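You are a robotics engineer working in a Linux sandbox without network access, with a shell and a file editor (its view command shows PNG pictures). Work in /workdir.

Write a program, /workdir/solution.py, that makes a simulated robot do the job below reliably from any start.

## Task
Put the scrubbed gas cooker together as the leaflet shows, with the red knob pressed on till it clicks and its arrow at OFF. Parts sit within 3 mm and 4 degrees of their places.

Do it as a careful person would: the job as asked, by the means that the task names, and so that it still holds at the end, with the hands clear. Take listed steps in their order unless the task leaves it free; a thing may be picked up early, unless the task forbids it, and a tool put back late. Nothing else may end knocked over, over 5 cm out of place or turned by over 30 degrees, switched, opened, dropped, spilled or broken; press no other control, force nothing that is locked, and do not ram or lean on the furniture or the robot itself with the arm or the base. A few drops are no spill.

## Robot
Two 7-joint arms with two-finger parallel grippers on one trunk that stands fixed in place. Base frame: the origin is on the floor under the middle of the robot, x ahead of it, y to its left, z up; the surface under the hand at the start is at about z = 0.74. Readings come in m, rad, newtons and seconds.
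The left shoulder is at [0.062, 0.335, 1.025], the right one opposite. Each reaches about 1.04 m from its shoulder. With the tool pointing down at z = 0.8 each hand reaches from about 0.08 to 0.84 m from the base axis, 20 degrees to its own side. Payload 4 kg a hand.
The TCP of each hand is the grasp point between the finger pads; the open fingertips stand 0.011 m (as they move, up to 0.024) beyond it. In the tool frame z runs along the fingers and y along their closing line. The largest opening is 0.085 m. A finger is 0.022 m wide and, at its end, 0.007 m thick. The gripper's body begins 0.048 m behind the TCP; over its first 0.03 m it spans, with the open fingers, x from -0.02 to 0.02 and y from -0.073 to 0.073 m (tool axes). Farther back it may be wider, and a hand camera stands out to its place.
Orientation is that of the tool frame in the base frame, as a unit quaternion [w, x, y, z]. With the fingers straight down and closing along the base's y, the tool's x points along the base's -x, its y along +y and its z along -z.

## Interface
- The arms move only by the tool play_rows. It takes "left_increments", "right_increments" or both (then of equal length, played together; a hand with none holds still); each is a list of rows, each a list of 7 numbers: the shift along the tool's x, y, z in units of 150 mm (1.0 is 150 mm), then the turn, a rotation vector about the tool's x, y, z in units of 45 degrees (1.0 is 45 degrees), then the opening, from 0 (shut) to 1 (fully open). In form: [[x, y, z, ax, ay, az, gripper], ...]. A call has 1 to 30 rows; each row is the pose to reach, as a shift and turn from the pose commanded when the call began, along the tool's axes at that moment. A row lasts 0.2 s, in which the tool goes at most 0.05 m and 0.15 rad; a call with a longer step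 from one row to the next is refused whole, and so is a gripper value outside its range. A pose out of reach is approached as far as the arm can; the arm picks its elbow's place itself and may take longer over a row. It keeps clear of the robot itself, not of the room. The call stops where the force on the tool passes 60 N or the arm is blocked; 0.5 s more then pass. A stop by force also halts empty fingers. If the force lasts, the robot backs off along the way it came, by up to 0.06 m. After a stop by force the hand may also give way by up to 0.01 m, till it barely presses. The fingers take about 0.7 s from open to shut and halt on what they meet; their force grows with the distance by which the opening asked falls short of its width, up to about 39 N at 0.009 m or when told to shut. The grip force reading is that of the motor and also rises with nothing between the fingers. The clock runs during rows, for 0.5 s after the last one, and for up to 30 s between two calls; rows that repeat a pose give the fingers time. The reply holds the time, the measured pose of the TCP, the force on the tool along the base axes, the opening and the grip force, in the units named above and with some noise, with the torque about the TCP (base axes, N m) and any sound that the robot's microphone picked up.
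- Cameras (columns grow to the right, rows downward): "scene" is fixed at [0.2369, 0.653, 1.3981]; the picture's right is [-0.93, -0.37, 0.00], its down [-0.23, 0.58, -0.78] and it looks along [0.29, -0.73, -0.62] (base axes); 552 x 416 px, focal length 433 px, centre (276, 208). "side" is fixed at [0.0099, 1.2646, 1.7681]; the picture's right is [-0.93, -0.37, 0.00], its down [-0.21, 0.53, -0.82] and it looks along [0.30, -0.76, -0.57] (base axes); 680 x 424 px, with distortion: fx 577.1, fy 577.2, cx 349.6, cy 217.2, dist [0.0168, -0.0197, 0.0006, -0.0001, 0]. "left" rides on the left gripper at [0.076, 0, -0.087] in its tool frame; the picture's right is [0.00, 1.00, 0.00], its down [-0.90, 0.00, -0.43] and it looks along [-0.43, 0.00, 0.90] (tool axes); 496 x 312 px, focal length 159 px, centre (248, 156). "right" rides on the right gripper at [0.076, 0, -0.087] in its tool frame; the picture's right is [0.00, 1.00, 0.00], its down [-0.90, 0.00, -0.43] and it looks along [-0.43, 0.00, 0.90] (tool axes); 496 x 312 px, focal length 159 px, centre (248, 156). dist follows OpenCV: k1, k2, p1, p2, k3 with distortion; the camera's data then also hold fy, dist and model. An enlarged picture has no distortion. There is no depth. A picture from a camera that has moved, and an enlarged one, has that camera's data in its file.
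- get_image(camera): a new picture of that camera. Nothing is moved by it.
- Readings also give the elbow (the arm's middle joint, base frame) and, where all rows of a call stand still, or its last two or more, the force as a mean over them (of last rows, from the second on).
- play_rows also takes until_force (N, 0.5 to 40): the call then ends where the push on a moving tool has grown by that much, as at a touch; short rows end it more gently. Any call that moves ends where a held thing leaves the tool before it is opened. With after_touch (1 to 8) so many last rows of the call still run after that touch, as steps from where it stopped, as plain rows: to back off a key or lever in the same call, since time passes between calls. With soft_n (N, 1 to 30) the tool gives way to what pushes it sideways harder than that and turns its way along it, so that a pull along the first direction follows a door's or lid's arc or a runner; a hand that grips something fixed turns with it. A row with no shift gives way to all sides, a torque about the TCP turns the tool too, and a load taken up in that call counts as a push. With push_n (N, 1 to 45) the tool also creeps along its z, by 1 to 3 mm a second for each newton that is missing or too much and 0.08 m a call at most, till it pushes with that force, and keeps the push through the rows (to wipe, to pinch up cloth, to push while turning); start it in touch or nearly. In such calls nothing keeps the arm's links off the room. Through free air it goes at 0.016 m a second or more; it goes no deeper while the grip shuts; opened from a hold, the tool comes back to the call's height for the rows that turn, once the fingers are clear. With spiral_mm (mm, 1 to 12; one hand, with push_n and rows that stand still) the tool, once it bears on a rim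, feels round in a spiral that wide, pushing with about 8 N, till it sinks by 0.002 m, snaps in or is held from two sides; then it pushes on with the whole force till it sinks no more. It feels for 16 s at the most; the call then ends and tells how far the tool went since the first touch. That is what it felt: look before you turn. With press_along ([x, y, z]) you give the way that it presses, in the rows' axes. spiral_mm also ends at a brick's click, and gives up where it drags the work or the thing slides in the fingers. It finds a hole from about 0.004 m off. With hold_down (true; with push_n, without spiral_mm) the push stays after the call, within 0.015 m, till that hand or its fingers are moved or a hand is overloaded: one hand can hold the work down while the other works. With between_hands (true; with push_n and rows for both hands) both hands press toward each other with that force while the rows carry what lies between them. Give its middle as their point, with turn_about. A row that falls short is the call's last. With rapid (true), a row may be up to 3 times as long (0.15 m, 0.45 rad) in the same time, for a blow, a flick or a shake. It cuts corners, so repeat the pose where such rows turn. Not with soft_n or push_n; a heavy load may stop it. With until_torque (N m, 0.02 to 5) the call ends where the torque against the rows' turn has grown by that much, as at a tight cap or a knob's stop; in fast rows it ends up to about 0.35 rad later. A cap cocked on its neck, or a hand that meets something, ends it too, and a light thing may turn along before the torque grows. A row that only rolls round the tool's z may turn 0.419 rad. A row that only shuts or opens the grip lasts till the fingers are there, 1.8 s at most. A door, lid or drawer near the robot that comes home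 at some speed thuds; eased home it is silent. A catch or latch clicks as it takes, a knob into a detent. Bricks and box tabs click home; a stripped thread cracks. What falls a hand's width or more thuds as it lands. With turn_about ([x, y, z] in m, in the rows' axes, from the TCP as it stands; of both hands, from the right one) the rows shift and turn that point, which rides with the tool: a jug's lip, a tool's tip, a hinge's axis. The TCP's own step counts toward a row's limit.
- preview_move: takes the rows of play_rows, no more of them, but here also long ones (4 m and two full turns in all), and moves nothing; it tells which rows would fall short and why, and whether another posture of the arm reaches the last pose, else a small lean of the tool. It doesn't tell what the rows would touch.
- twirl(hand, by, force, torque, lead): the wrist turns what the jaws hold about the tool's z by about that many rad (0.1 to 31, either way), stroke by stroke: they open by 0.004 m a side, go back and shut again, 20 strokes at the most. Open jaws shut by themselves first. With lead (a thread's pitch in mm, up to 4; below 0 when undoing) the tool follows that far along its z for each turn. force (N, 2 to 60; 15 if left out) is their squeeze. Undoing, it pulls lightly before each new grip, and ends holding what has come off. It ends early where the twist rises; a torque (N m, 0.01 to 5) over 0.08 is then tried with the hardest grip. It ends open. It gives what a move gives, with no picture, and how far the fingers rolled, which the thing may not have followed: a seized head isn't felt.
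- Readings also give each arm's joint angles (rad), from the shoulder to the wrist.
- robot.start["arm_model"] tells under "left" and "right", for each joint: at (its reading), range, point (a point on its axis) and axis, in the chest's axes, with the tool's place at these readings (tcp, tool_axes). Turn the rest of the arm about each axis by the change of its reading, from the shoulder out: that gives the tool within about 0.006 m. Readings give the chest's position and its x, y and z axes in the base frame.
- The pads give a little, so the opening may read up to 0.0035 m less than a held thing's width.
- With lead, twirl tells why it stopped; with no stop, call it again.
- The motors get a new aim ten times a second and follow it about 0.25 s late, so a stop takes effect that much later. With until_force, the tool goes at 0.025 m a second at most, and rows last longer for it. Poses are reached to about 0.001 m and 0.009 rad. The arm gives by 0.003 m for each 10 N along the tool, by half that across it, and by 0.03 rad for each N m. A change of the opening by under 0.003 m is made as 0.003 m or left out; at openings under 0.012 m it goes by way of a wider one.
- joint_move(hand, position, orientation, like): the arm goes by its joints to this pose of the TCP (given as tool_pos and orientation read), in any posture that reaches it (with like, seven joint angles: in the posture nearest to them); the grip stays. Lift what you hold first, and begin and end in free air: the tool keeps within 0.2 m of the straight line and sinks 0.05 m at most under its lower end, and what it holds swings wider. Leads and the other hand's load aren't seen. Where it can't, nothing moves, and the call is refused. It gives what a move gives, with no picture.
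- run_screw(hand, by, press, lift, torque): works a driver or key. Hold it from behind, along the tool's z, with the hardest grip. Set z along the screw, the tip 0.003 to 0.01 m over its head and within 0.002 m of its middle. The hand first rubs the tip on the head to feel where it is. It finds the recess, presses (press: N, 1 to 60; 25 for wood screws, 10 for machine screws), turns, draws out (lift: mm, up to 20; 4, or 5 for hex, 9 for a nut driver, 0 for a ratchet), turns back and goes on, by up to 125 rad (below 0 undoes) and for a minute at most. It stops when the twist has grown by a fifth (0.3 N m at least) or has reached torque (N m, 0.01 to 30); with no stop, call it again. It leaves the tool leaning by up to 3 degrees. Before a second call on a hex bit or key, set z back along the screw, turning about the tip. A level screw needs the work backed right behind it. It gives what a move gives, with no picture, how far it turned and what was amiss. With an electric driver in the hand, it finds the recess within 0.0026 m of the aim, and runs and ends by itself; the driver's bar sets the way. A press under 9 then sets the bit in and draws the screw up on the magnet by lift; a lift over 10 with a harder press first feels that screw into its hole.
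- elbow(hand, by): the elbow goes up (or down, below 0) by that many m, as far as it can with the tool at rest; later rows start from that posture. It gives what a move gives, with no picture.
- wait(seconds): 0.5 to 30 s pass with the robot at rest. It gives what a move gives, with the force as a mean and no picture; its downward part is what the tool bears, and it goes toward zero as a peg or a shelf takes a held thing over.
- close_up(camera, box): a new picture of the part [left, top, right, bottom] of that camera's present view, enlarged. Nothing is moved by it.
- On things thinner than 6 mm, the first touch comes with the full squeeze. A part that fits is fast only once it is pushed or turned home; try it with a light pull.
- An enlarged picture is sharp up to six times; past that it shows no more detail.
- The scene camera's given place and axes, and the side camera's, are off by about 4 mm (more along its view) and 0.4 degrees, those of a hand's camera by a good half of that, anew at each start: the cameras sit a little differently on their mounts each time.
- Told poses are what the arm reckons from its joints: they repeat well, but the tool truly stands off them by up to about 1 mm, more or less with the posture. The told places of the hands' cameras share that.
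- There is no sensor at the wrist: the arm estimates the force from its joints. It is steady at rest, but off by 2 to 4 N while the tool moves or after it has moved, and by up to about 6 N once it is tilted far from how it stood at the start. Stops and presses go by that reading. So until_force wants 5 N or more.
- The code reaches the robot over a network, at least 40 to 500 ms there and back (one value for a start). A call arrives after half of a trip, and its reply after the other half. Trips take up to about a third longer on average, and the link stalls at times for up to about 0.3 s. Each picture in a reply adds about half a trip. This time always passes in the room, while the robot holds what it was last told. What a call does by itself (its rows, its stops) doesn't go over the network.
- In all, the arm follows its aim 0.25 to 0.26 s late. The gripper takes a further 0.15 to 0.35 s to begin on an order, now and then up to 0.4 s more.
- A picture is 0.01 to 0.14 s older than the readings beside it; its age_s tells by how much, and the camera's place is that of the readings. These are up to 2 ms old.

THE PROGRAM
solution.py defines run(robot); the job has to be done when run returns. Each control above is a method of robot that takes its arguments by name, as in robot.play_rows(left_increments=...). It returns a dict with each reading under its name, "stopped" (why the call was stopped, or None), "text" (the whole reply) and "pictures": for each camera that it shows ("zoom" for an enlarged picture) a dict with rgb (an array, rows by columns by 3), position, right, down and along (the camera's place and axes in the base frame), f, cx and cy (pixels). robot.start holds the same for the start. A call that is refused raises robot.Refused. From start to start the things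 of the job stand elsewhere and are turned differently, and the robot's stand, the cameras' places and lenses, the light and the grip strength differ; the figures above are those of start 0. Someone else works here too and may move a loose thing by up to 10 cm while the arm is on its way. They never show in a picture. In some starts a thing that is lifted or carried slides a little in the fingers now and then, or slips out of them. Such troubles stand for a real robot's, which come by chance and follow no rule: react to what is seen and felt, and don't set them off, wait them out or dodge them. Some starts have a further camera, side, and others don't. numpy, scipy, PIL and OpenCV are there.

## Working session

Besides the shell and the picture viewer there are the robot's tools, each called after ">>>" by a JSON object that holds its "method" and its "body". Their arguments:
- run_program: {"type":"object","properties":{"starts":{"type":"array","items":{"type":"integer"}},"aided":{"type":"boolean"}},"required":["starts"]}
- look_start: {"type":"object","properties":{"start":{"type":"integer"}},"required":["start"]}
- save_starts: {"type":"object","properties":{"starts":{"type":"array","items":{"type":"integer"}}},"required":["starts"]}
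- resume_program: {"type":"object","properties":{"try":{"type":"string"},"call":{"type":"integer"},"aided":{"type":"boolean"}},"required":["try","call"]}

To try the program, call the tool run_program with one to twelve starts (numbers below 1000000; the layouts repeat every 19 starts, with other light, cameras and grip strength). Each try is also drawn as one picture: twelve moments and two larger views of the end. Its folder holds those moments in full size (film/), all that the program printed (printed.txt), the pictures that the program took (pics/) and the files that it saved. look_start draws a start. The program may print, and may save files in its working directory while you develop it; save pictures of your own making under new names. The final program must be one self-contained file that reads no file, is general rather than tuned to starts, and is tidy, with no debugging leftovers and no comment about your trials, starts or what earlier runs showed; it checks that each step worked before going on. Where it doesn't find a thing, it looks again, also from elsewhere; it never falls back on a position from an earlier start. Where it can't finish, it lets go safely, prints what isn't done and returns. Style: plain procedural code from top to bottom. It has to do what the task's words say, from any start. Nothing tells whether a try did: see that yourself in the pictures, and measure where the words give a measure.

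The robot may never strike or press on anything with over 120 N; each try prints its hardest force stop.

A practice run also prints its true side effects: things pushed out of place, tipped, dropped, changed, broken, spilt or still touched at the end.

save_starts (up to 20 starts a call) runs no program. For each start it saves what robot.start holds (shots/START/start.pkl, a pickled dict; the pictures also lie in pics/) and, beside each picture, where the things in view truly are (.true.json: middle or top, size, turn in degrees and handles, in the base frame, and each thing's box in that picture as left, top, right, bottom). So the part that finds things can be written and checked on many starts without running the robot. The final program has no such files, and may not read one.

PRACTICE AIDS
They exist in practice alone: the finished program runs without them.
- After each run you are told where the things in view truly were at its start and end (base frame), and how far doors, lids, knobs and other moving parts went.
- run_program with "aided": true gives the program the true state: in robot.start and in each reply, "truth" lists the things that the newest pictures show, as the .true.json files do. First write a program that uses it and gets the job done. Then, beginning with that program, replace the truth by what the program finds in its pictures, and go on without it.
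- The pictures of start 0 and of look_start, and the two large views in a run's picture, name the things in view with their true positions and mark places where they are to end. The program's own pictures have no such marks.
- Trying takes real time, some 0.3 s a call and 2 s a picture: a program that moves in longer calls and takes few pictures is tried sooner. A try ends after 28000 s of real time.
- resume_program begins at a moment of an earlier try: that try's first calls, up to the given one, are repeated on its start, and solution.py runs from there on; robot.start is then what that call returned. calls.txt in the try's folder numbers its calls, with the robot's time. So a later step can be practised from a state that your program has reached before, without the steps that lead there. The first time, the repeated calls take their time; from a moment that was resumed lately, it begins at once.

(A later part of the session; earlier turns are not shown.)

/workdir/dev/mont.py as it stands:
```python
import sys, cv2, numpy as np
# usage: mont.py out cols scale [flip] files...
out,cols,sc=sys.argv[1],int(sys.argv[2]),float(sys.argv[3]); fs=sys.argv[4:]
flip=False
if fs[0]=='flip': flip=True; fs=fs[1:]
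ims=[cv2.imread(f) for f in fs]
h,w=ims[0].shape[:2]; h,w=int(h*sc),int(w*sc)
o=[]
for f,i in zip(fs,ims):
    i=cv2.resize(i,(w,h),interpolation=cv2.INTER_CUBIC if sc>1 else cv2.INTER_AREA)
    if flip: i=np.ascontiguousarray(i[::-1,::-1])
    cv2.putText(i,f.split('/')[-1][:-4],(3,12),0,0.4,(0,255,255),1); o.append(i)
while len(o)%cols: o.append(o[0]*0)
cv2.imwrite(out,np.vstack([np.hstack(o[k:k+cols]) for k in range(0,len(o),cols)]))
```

>>> {"method": "run_program", "body": {"starts": [0], "aided": true}}

```text
start 0: the program ran to its end; ended at 342 s after 197 calls; force stops 0; side effects: none; picture: runs/006_start0/film.png
truly, at the start (base frame, m): small cooker body middle [0.58, -0.112, 0.782], turned -86.0 degrees; drip dish middle [0.67, -0.375, 0.751], turned -90.0 degrees; mixing tube middle [0.615, -0.51, 0.772], turned -90.0 degrees; brass flame ring middle [0.354, -0.47, 0.749], turned -149.0 degrees; burner cap middle [0.541, -0.355, 0.752], turned -90.0 degrees; black pot stand middle [0.629, 0.165, 0.778], turned -78.0 degrees; tea pan ring middle [0.505, 0.279, 0.749], turned -78.0 degrees; red flame knob middle [0.5, 0.147, 0.757], turned -8.0 degrees; right cooker tray middle [0.635, -0.425, 0.745], turned -90.0 degrees; left cooker tray middle [0.592, 0.207, 0.745], turned -78.0 degrees
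truly, at the end (base frame, m): small cooker body middle [0.58, -0.112, 0.782], turned -86.0 degrees; drip dish middle [0.67, -0.375, 0.751], turned -90.0 degrees; mixing tube middle [0.615, -0.51, 0.772], turned -90.0 degrees; brass flame ring middle [0.354, -0.47, 0.749], turned -149.0 degrees; burner cap middle [0.541, -0.355, 0.752], turned -90.0 degrees; black pot stand middle [0.629, 0.165, 0.778], turned -78.0 degrees; tea pan ring middle [0.505, 0.279, 0.749], turned -78.0 degrees; red flame knob middle [0.5, 0.147, 0.757], turned -8.0 degrees; left cooker tray middle [0.592, 0.207, 0.745], turned -78.0 degrees; right cooker tray middle [0.635, -0.425, 0.745], turned -90.0 degrees
truly, parts that move: light switch rocker turns from -7 (shut) to 7 (open) degrees: 7 at the start, 7 to 7 on the way, 7 at the end
time: 6.7
left_tool_pos: [0.4494, 0.3501, 1.0504]
left_orientation: [-0.001, 0.976, -0.001, 0.218]
left_wrist_force: [-0.7, -2.9, 0.3]
left_ft_torque: [0.49, 0.19, 0.06]
left_width: 0.0851
left_finger_force: 0.0
left_joint angles: [0.059, -0.087, 0.127, 2.026, -0.024, 0.763, 0.086]
left_elbow: [0.0249, 0.3381, 1.444]
right_tool_pos: [0.5102, -0.3613, 1.0401]
right_orientation: [0.001, 0.001, 1.0, -0.001]
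right_wrist_force: [0.2, 0.5, -0.8]
right_ft_torque: [0.11, -0.01, -0.04]
right_width: 0.0851
right_finger_force: 0.1
right_joint angles: [0.625, 0.501, 1.121, 1.475, -0.452, 1.445, -2.641]
right_elbow: [0.2332, -0.2161, 1.391]
left joints allow a turn about the tool's z of: [3.142, -3.142]
chest position: [-0.0, 0.0001, 1.0249]
chest axes: [[1.0, 0.0, 0.0], [0.0, 1.0, 0.0], [0.0, 0.0, 1.0]]
time: 13.4
left_tool_pos: [0.4499, 0.3501, 1.0498]
left_orientation: [-0.001, 0.976, -0.001, 0.216]
left_wrist_force: [0.4, -2.1, -0.5]
left_ft_torque: [0.11, 0.19, -0.01]
left_width: 0.0851
left_finger_force: 0.0
left_joint angles: [0.059, -0.084, 0.129, 2.025, -0.028, 0.764, 0.089]
left_elbow: [0.0262, 0.3371, 1.444]
right_tool_pos: [0.4503, -0.35, 1.0509]
right_orientation: [0.002, 0.976, 0.004, 0.216]
right_wrist_force: [-1.3, 0.0, 1.0]
right_ft_torque: [0.01, -0.12, 0.0]
right_width: 0.0851
right_finger_force: 0.0
right_joint angles: [0.756, -0.136, 0.744, 2.035, 0.131, 0.775, -0.061]
right_elbow: [0.0261, -0.371, 1.4421]
right joints allow a turn about the tool's z of: [3.142, -4.189]
chest position: [-0.0001, 0.0001, 1.0249]
chest axes: [[1.0, 0.0, 0.0001], [0.0, 1.0, 0.0], [-0.0001, 0.0, 1.0]]
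brass0 short
panel4 short
knob0 short
knob4 short
1 0.0851 0.0
0.6 0.0511 0.0
0.3 0.0252 0.0
0.1 0.0088 0.0
0 0.0 31.4
```

```bash
cd /workdir/runs/006_start0; python3 ../../dev/mont.py ../../dev/m.png 5 0.7 flip {dish,tube,cap,brass,boss,panel}[0-4].png;  python3 ../../dev/mont.py ../../dev/m2.png 5 0.7 flip {body,stand,tea,knob}[0-4].png wideL.png wideR.png grip10.png grip3.png grip0.png
```

```text
(no output)
```

View /workdir/dev/m.png

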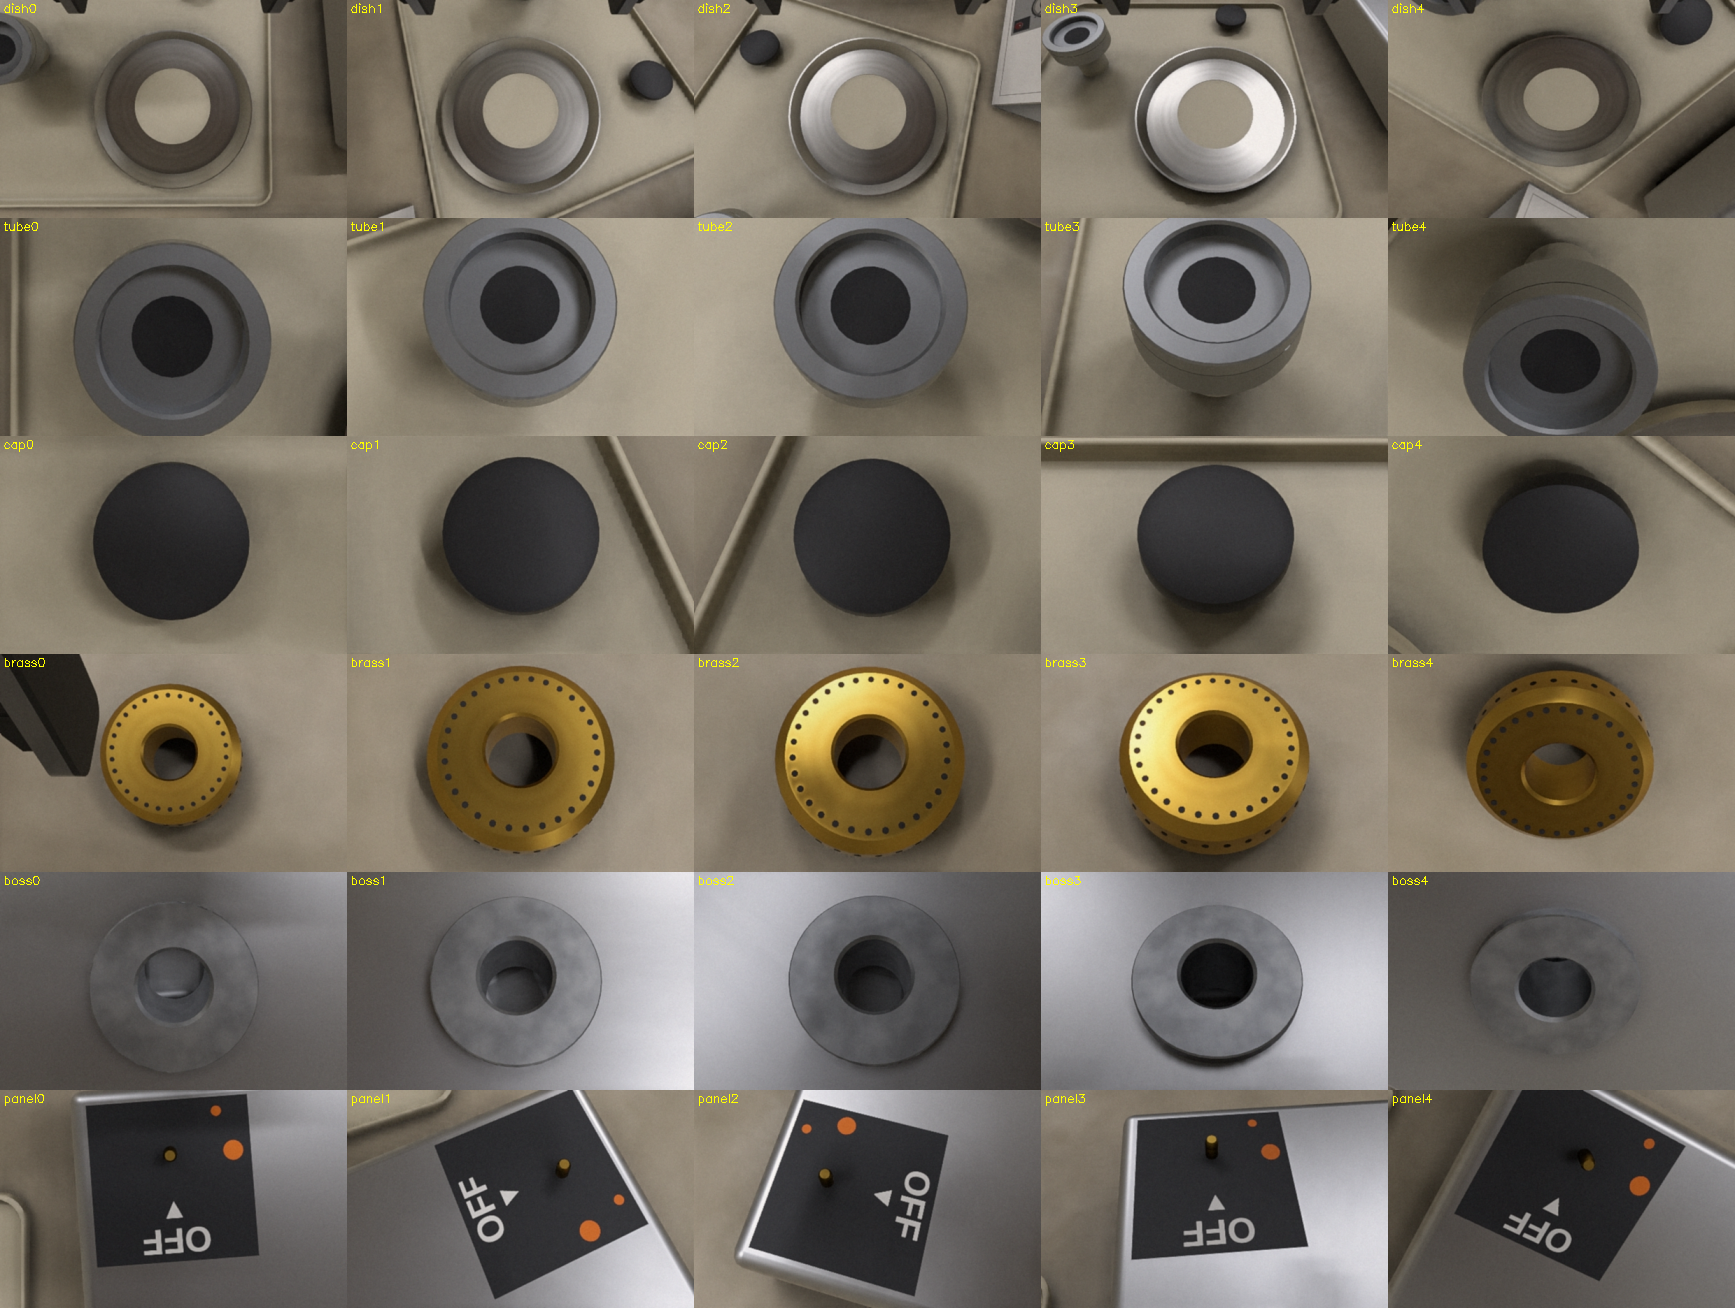

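View /workdir/dev/m2.png

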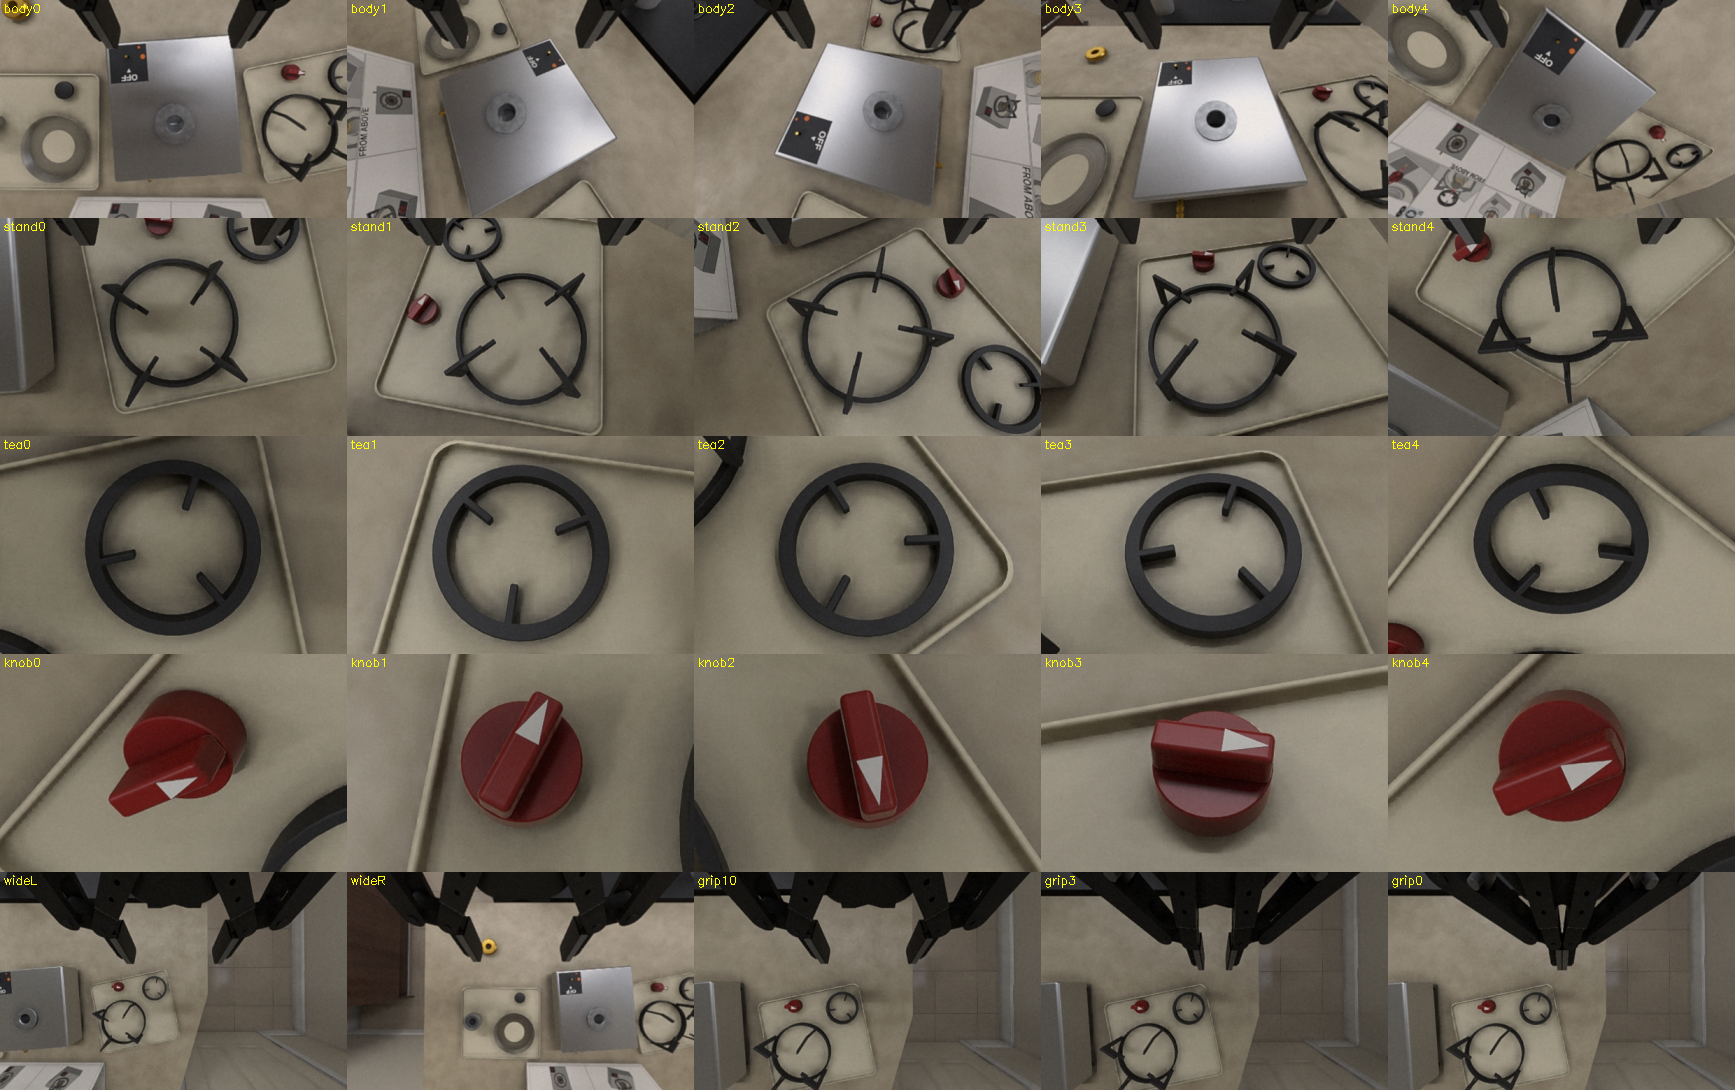

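```bash
cd /workdir; cat > dev/tri.py <<'EOF'
import pickle, numpy as np, cv2
from scipy.optimize import least_squares
from scipy.spatial.transform import Rotation as Rot
D='runs/006_start0/'
def L(n): return pickle.load(open(D+n+'.pkl','rb'))
def blobs(p):
    im=p['rgb'].astype(float); R,G,B=im[...,0],im[...,1],im[...,2]
    m=((R>1.55*G)&(R>110)&(G>1.3*B)).astype(np.uint8)
    n,l,st,c=cv2.connectedComponentsWithStats(m)
    o=np.argsort(-st[1:,4])[:2]+1
    return c[o]
def cam(p,e):
    R=np.array([p['right'],p['down'],p['along']]).T
    return p['position']+R@e[:3], R@Rot.from_rotvec(e[3:6]).as_matrix()
def proj(p,e,X):
    o,R=cam(p,e); q=(X-o)@R
    return q[...,:2]/q[...,2:]*p['f']+[p['cx'],p['cy']]-0.5
for names in ([f'panel{i}' for i in range(5)],[f'panelL{i}' for i in range(3)]):
    P=[L(n) for n in names]; O=[blobs(p) for p in P]
    def res(x): return np.r_[np.concatenate([(proj(p,x[:6],x[6:].reshape(2,3))-o).ravel() for p,o in zip(P,O)]),x[:3]/0.003,x[3:6]/0.005]
    r=least_squares(res,np.r_[np.zeros(6),0.48,-0.17,0.806,0.46,-0.18,0.806])
    print(r.x.round(4),r.fun.round(1))
    if len(P)==5: E=r.x[:6]; z=r.x[8]
def rect(p,e,c,yaw,half,px,z):
    g=np.arange(-half,half,px); u,v=np.meshgrid(g,-g); cs,sn=np.cos(yaw),np.sin(yaw)
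    X=np.stack([c[0]+cs*u-sn*v,c[1]+sn*u+cs*v,u*0+z],-1); q=proj(p,e,X).astype(np.float32)
    im=cv2.remap(p['rgb'],q[...,0],q[...,1],cv2.INTER_CUBIC)
    for t in np.arange(-half,half,0.01):
        k=int(round((t+half)/px)); cv2.line(im,(k,0),(k,2000),(0,160,0),1); cv2.line(im,(0,k),(2000,k),(0,160,0),1)
    return im
yaw=np.radians(-86); c=np.array([0.58,-0.112]); Rz=np.array([[np.cos(yaw),-np.sin(yaw)],[np.sin(yaw),np.cos(yaw)]])
a=rect(L('body0'),E,c,yaw,0.16,0.0004,z); b=rect(L('panel0'),E,c+Rz@[0.08,-0.1],yaw,0.05,0.000125,z)
cv2.imwrite('dev/m.png',np.hstack([a[:800,:800],b[:800,:800]])[...,::-1])
EOF
python3 dev/tri.py
```

```text
[ 4.000e-04 -1.100e-03 -3.500e-03  1.000e-03  2.300e-03  3.200e-03
  4.748e-01 -1.682e-01  8.128e-01  4.574e-01 -1.759e-01  8.127e-01] [ 0.1  0.5  0.1  0.6  1.2  0.2  1.1  0.1 -0.1 -0.2 -0.1 -0.4  0.5 -0.3
  0.6 -0.3 -1.6 -0.1 -1.5 -0.2  0.1 -0.4 -1.2  0.2  0.5  0.6]
[ 8.000e-04 -4.000e-04 -1.000e-04  2.000e-04  3.000e-04  1.000e-04
  4.735e-01 -1.713e-01  8.133e-01  4.568e-01 -1.789e-01  8.135e-01] [ 0.1  0.   0.  -0.  -0.1  0.  -0.   0.  -0.1 -0.  -0.  -0.   0.3 -0.1
 -0.   0.   0.1  0. ]
```

View /workdir/dev/m.png

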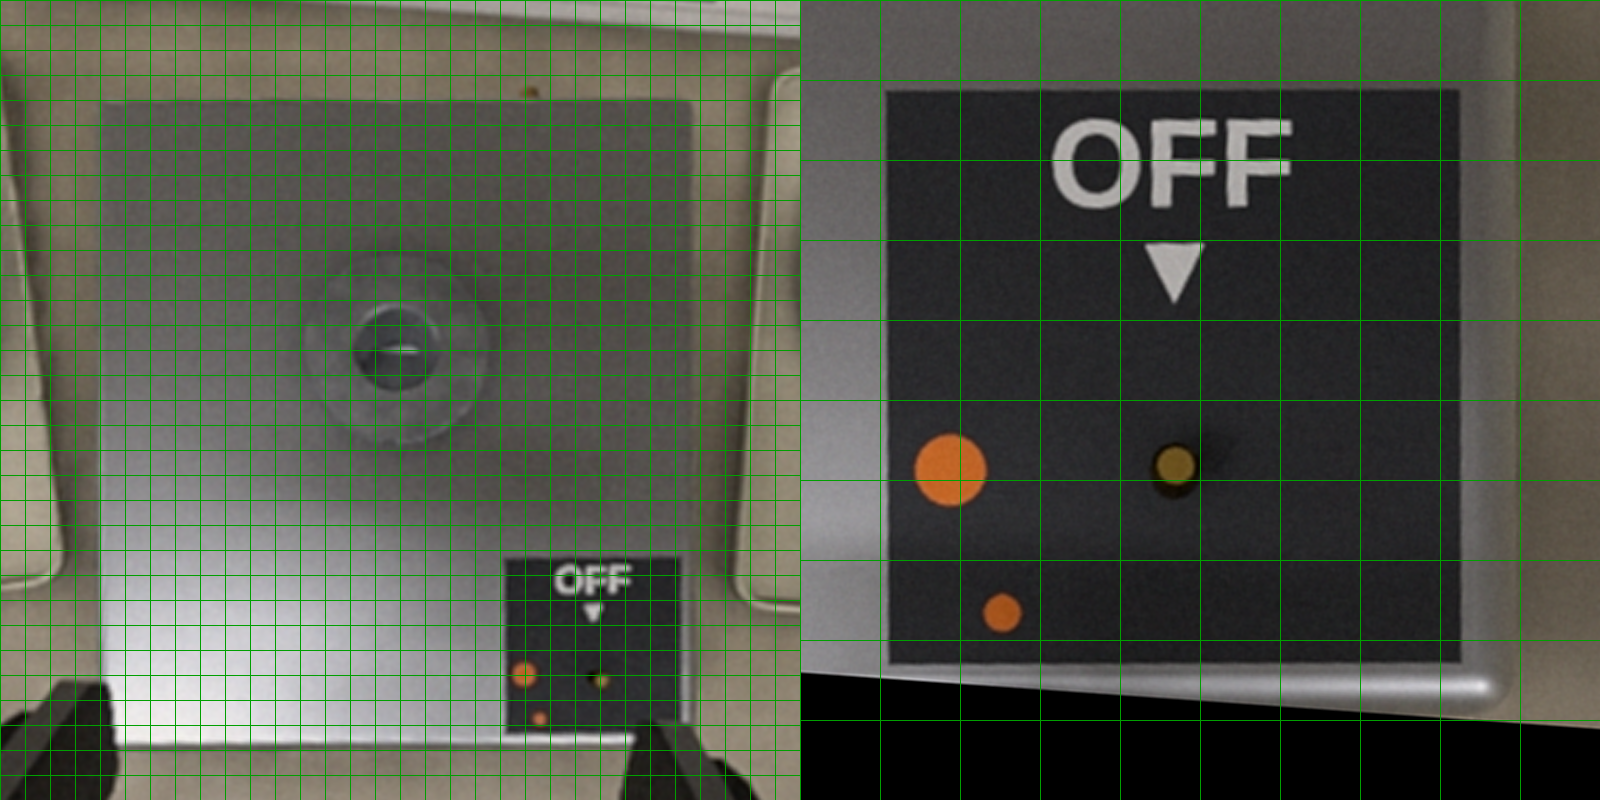

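```bash
cd /workdir; cat > dev/shapefit.py <<'EOF'
import pickle, numpy as np, cv2, sys
from scipy.optimize import least_squares
from scipy.spatial.transform import Rotation as Rot
from scipy.ndimage import map_coordinates
def Rz(a): return Rot.from_euler('z',a,degrees=True).as_matrix()
def circle(r,z,n=72,c=(0,0)):
    a=np.arange(n)*2*np.pi/n+0.01
    return np.c_[c[0]+r*np.cos(a),c[1]+r*np.sin(a),a*0+z,-np.sin(a),np.cos(a),a*0]
def seg(a,b,n):
    a,b=np.array(a,float),np.array(b,float); t=(np.arange(n)+1)/(n+1)
    return np.c_[a+t[:,None]*(b-a),np.tile((b-a)/np.linalg.norm(b-a),(n,1))]
def poly(pts,n): return np.vstack([seg(a,b,n) for a,b in zip(pts,pts[1:]+pts[:1])])
def turn(E,a): return np.c_[E[:,:3]@Rz(a).T,E[:,3:]@Rz(a).T]
def box(x0,x1,y0,y1,z0,z1,n=(6,2,3)):
    return np.vstack([seg((x0,y,z),(x1,y,z),n[0]) for y in(y0,y1) for z in(z0,z1)]+[seg((x,y0,z),(x,y1,z),n[1]) for x in(x0,x1) for z in(z0,z1)]+[seg((x,y,z0),(x,y,z1),n[2]) for x in(x0,x1) for y in(y0,y1)])
SH=dict(
 body=dict(px0=42,px1=114,py0=-154,py1=-82.5,d1x=50,d1y=-130,d1r=4.5,d2x=56.4,d2y=-148,d2r=2.4,tx=78,ty0=-109.2,ty1=-101.6,tw=3.7,br=36,bz=5,hr=16.5,hr2=15.3,hz2=3.8,sx=78,sy=-130,sr=2.2,sz=15),
 dish=dict(R=74,H=14,rf=66,zf=1.2,rh=37.5,zh=1.2),
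 tube=dict(R=28,H=56,zb=35,r1=21.5,r2=20.3,z2=55.5,zf=49,rd=12,Ht=57),
 brass=dict(R=29,z1=15,z0=6,rt=25.5,H=19,r1=11.5,r2=10.5,z2=18),
 cap=dict(R=20,H=16.5,z0=9),
 stand=dict(R=81,r=75,h=10,w=2.5,x1=81,x0=73,H=68,zb=58,xa=46.5,xt=35,zt=58,ztb=53),
 tea=dict(R=45,r=37,H=10,xs=21,w=2,z0=2,z1=10),
 knob=dict(R=17.5,h=13,H=26,w=4.5,l0=-17,l1=17,ta=15,tb=3,tw=3.5))
def model(name,p):
    globals().update({'_':0}); p=type('P',(),p)
    if name=='body':
        E=[poly([(p.px0,p.py0,0),(p.px1,p.py0,0),(p.px1,p.py1,0),(p.px0,p.py1,0)],20),circle(p.d1r,0,20,(p.d1x,p.d1y)),circle(p.d2r,0,12,(p.d2x,p.d2y)),poly([(p.tx,p.ty0,0),(p.tx+p.tw,p.ty1,0),(p.tx-p.tw,p.ty1,0)],4),circle(p.br,p.bz),circle(p.hr,p.bz,40),circle(p.hr2,p.hz2,40),circle(p.sr,p.sz,16,(p.sx,p.sy))]
        return np.vstack(E),[(p.hr2,p.br,-30,p.hz2)],[]
    if name=='dish': return np.vstack([circle(p.R,p.H),circle(p.rf,p.zf),circle(p.rh,p.zh)]),[(p.R-2,p.R-.5,p.H-3,p.H-.5)],[]
    if name=='tube': return np.vstack([circle(p.R,p.H),circle(p.R,p.zb),circle(p.r1,p.Ht),circle(p.r2,p.z2),circle(p.r2,p.zf),circle(p.rd,p.zf)]),[(p.r2,p.R,p.zb,p.z2),(0,p.R,p.zb,p.zf)],[]
    if name=='brass': return np.vstack([circle(p.R,p.z1),circle(p.R,p.z0),circle(p.rt,p.H),circle(p.r1,p.H),circle(p.r2,p.z2)]),[(p.r2,p.R,p.z0,p.z1),(p.r1,p.rt,p.z0,p.H)],[]
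    if name=='cap': return np.vstack([circle(p.R,p.H),circle(p.R,p.z0)]),[(0,p.R,p.z0,p.H)],[]
    if name=='stand':
        B=[(p.x0,p.x1,-p.w,p.w,p.h,p.H),(p.xa,p.x1,-p.w,p.w,p.zb,p.H),(p.xt,p.xa+3,-p.w,p.w,p.ztb,p.zt)]
        A=np.vstack([box(*B[0],(1,1,8)),box(*B[1],(7,2,2)),box(*B[2],(3,2,1))])
        return np.vstack([circle(r,z) for r in(p.r,p.R) for z in(0,p.h)]+[turn(A,a) for a in(45,135,225,315)]),[(p.r,p.R,0,p.h)],[b+(a,) for b in B for a in(45,135,225,315)]
    if name=='tea':
        B=(p.xs,p.r,-p.w,p.w,p.z0,p.z1)
        return np.vstack([circle(r,z) for r in(p.r,p.R) for z in(0,p.H)]+[turn(box(*B),a) for a in(0,120,240)]),[(p.r,p.R,0,p.H)],[B+(a,) for a in(0,120,240)]
    if name=='knob':
        B=(-p.w,p.w,p.l0,p.l1,p.h,p.H)
        return np.vstack([circle(p.R,0),circle(p.R,p.h),box(*B,(3,12,3)),poly([(0,p.ta,p.H),(p.tw,p.tb,p.H),(-p.tw,p.tb,p.H)],6)]),[(0,p.R,0,p.h)],[B+(0,)]
def hidden(P,eye,rings,boxes):
    d=eye-P; d/=np.linalg.norm(d,axis=1)[:,None]
    t=np.r_[np.arange(0.6,12,0.6),np.arange(12,120,1.5)]
    Q=P[:,None]+t[None,:,None]*d[:,None]; r=np.hypot(Q[...,0],Q[...,1]); z=Q[...,2]; h=np.zeros(r.shape,bool); e=0.05
    for r0,r1,z0,z1 in rings: h|=(r>r0+e)&(r<r1-e)&(z>z0+e)&(z<z1-e)
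    for x0,x1,y0,y1,z0,z1,a in boxes:
        q=Q@Rz(a); h|=(q[...,0]>x0+e)&(q[...,0]<x1-e)&(q[...,1]>y0+e)&(q[...,1]<y1-e)&(z>z0+e)&(z<z1-e)
    return h.any(1)
def cam(p,e,dk):
    R=np.array([p['right'],p['down'],p['along']]).T
    return p['position']*1000+R@e[:3]+dk, R@Rot.from_rotvec(e[3:6]/1000).as_matrix()
def proj(p,C,X):
    q=(X-C[0])@C[1]; return q[...,:2]/q[...,2:]*p['f']+[p['cx']-0.5,p['cy']-0.5]
def search(img,uv,n,rng):
    t=np.arange(-rng-1,rng+1.01,0.5); xy=(uv[:,None]+t[None,:,None]*n[:,None]).astype(np.float32)
    v=cv2.remap(img,xy[...,0],xy[...,1],cv2.INTER_CUBIC,borderMode=cv2.BORDER_REPLICATE)
    g=np.linalg.norm(v[:,2:]-v[:,:-2],axis=2); t=t[1:-1]
    pk=(g[:,1:-1]>=g[:,:-2])&(g[:,1:-1]>g[:,2:]); sc=pk*g[:,1:-1]*np.exp(-0.5*(t[1:-1]/(0.6*rng))**2)
    k=sc.argmax(1)+1; i=np.arange(len(k)); a,b,c=g[i,k-1],g[i,k],g[i,k+1]
    return t[k]+0.25*(a-c)/np.minimum(a-2*b+c,-1e-9), np.where(sc.max(1)>0,b,0)
if __name__=='__main__':
    D='runs/006_start0/'
    PO=dict(body=[601,-110.5,811,-86],dish=[670,-375,744,-90],tube=[615,-510,744,0],brass=[354,-470,740,0],cap=[541,-355,744,0],stand=[629,165,744,-78],tea=[505,279,744,-78],knob=[500,147,744,-8])
    V=[(n,f'{n}{i}') for n in PO if n!='body' for i in range(5)]+[('body',f'{k}{i}') for k in('boss','panel','body') for i in range(5)]+[('body',f'{k}{i}') for k in('bossL','panelL') for i in range(3)]
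    P={f:pickle.load(open(D+f+'.pkl','rb')) for _,f in V}
    for p in P.values(): p['img']=cv2.GaussianBlur(np.sqrt(p['rgb'].astype(np.float32)/255)*100,(0,0),0.8)
    idx={}; x0=[]; sg=[]
    def add(k,v,s): idx[k]=slice(len(x0),len(x0)+len(v)); x0.extend(v); sg.extend(s)
    for h in('left','right'): add(h,[0]*6,[2.5]*3+[4]*3)
    for n in PO: add(n,PO[n],[2,2,3 if n=='body' else 0.3,1]); add(n+'_s',list(SH[n].values()),[0.2 if k in('H','Ht') else 2 for k in SH[n]])
    for _,f in V: add(f+'_k',[0]*3,[0.4]*3)
    x0=np.array(x0,float); sg=np.array(sg); x=x0.copy(); x[idx['right']]=[0.4,-1.1,-2,1,2.3,3.2]
    def geom(x,n,f):
        E,ri,bo=model(n,dict(zip(SH[n],x[idx[n+'_s']]))); po=x[idx[n]]; R=Rz(po[3]); p=P[f]; C=cam(p,x[idx[p['hand']]],x[idx[f+'_k']])
        X=E[:,:3]@R.T+po[:3]; return E,ri,bo,R,po,C,X,proj(p,C,X)
    for it,rmm in enumerate([3,3,3,2,2,2,1.5,1.5,1,1,0.7,0.7,0.5,0.5]):
        H=np.diag(1/sg**2); b=(x0-x)/sg**2; tot=[]
        if it<3:
            for n in PO: i=np.arange(len(x))[idx[n+'_s']]; H[i,i]+=1e4
        for n,f in V:
            p=P[f]; E,ri,bo,R,po,C,X,uv=geom(x,n,f)
            t=proj(p,C,X+0.1*E[:,3:]@R.T)-uv; ln=np.linalg.norm(t,axis=1); nn=np.c_[-t[:,1],t[:,0]]/ln[:,None]
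            s=p['f']/np.median((X-C[0])@C[1][:,2])
            ok=~hidden(E[:,:3],(C[0]-po[:3])@R,ri,bo)&(uv>4).all(1)&(uv<[492,308]).all(1)&(ln>0.03*s)
            d,g=search(p['img'],uv,nn,max(2,np.ceil(rmm*s)))
            w=ok*np.minimum(g/5,1)**2/(1+(d/(0.3*rmm*s+0.2))**2)**2*0.3
            cols=np.concatenate([np.arange(len(x))[idx[k]] for k in(p['hand'],n,n+'_s',f+'_k')]); J=[]
            for c in cols:
                y=x.copy(); y[c]+=0.01; J.append(((geom(y,n,f)[-1]-uv)*nn).sum(1)/0.01)
            J=np.array(J).T; H[np.ix_(cols,cols)]+=J.T@(w[:,None]*J); b[cols]+=J.T@(w*d); tot.append(np.sqrt((w*d*d).sum()/w.sum()))
            p['dbg']=(uv[ok],w[ok])
        x+=np.linalg.solve(H,b); print(it,np.mean(tot).round(2))
    for h in('left','right'): print(h,x[idx[h]].round(2))
    for n in PO: print(n,x[idx[n]].round(2),{k:round(float(v),2) for k,v in zip(SH[n],x[idx[n+'_s']])})
    print(np.array([x[idx[f+'_k']] for _,f in V]).std(0),np.abs([x[idx[f+'_k']] for _,f in V]).max(0))
    import os; os.makedirs('dev/o',exist_ok=True)
    for _,f in V:
        im=cv2.resize(P[f]['rgb'][...,::-1],None,fx=2,fy=2,interpolation=cv2.INTER_CUBIC); im=(255*(im/255)**0.7).astype(np.uint8)
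        for q,w in zip(*P[f]['dbg']): cv2.circle(im,tuple(np.round(q*2+0.5).astype(int)),2,(0,255,0) if w>0.06 else (0,0,255),-1)
        cv2.imwrite(f'dev/o/{f}.png',im)
EOF
time python3 dev/shapefit.py; python3 dev/mont.py dev/m.png 3 0.65 dev/o/{dish3,dish4,tube3,tube4,brass3,brass4,cap3,boss3,panel3,stand3,tea3,knob3}.png
```

```text
0 1.99
1 1.52
2 1.29
3 0.94
4 0.74
5 0.69
6 0.55
7 0.54
8 0.41
9 0.39
10 0.32
11 0.32
12 0.27
13 0.27
left [-0.33  0.09 -1.6   0.71  3.26  1.53]
right [ 0.68 -1.5   0.27  0.57  3.24  0.07]
body [ 597.97 -109.98  813.    -85.61] {'px0': 42.49, 'px1': 112.51, 'py0': -151.62, 'py1': -81.6, 'd1x': 50.13, 'd1y': -127.93, 'd1r': 4.34, 'd2x': 56.4, 'd2y': -145.42, 'd2r': 2.25, 'tx': 77.59, 'ty0': -107.98, 'ty1': -100.26, 'tw': 3.77, 'br': 36.17, 'bz': 3.85, 'hr': 15.93, 'hr2': 15.83, 'hz2': 3.98, 'sx': 77.51, 'sy': -128.7, 'sr': 2.1, 'sz': 11.75}
dish [ 670.69 -374.55  743.95  -90.  ] {'R': 74.18, 'H': 13.99, 'rf': 66.32, 'zf': 0.95, 'rh': 37.25, 'zh': 0.25}
tube [ 615.49 -509.78  743.92   -0.  ] {'R': 28.01, 'H': 56.11, 'zb': 36.75, 'r1': 21.74, 'r2': 20.75, 'z2': 55.73, 'zf': 49.94, 'rd': 11.92, 'Ht': 56.83}
brass [ 354.31 -469.76  740.15   -0.  ] {'R': 28.96, 'z1': 15.86, 'z0': 5.92, 'rt': 25.52, 'H': 19.06, 'r1': 11.7, 'r2': 10.81, 'z2': 17.74}
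cap [ 541.61 -354.77  743.48    0.  ] {'R': 19.87, 'H': 16.26, 'z0': 10.4}
stand [629.36 164.74 744.14 -78.44] {'R': 80.76, 'r': 76.1, 'h': 11.6, 'w': 2.31, 'x1': 82.16, 'x0': 73.23, 'H': 68.01, 'zb': 55.96, 'xa': 46.89, 'xt': 33.33, 'zt': 57.75, 'ztb': 53.76}
tea [505.95 278.12 744.33 -78.44] {'R': 45.18, 'r': 38.1, 'H': 9.81, 'xs': 20.35, 'w': 1.79, 'z0': 2.47, 'z1': 9.89}
knob [500.52 146.18 744.4   -8.21] {'R': 17.93, 'h': 13.05, 'H': 25.99, 'w': 4.77, 'l0': -17.03, 'l1': 17.27, 'ta': 16.02, 'tb': 2.74, 'tw': 3.83}
[0.385017   0.43078364 0.13972659] [1.17596618 1.25787037 0.36479038]
real	0m13.047s
user	0m12.600s
sys	0m0.530s
```

View /workdir/dev/m.png

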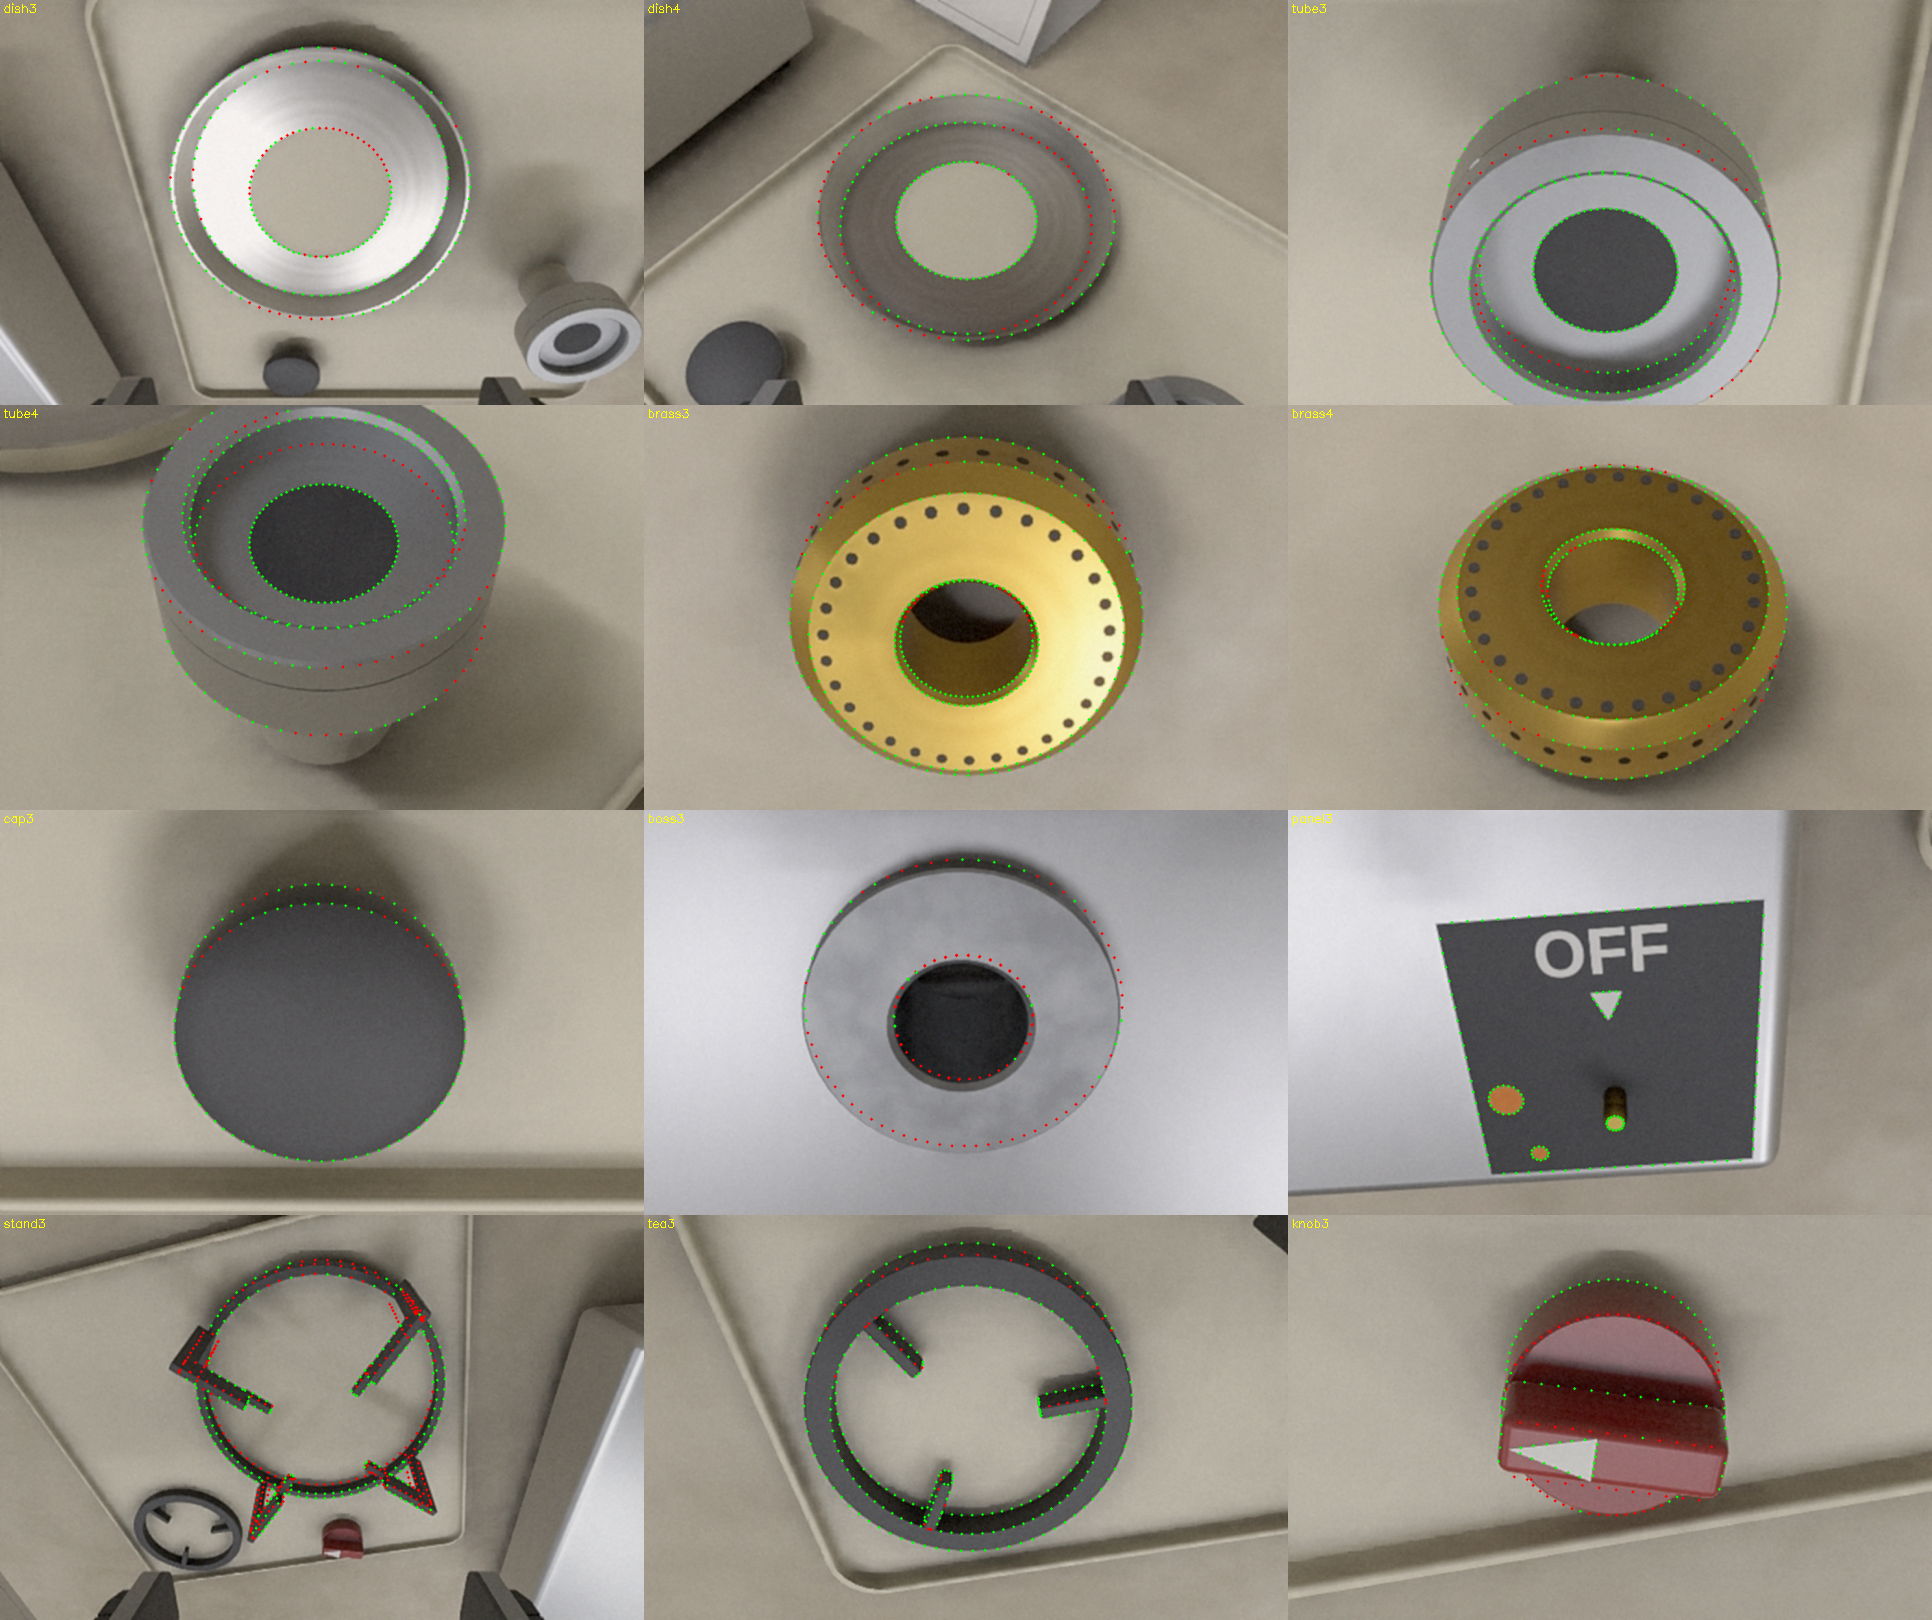

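```bash
cd /workdir; cat > dev/arm.py <<'EOF'
import sys; sys.path.insert(0,'dev')
from shapefit import *
e=np.array([-0.33,0.09,-1.6,0.71,3.26,1.53]); po=np.array([629.36,164.74,744.14]); out=[]
for D,f,a in [('006','stand3',45),('006','stand3',135),('006','stand3',225),('004','stand_bz',45),('004','stand_bz',225),('004','stand_bz',315)]:
    p=pickle.load(open(f'runs/{D}_start0/{f}.pkl','rb')); C=cam(p,e,0); R=Rz(-78.44+a)
    side=np.sign(((C[0]-po)@R)[1])*2.4
    u,v=np.meshgrid(np.arange(20,100,0.16),np.arange(80,-10,-0.16)); X=np.stack([u,u*0+side,v],-1)@R.T+po
    q=proj(p,C,X).astype(np.float32); im=cv2.remap(p['rgb'],q[...,0],q[...,1],cv2.INTER_CUBIC); im=(255*(im/255)**0.55).astype(np.uint8)
    for t in np.arange(0,100,10): k=int(t/0.16); cv2.line(im,(k,0),(k,900),(0,160,0),1); cv2.line(im,(0,k),(900,k),(0,160,0),1)
    out.append(im)
cv2.imwrite('dev/m.png',np.vstack([np.hstack(out[:3]),np.hstack(out[3:])])[...,::-1])
EOF
python3 dev/arm.py
```

```text
(no output)
```

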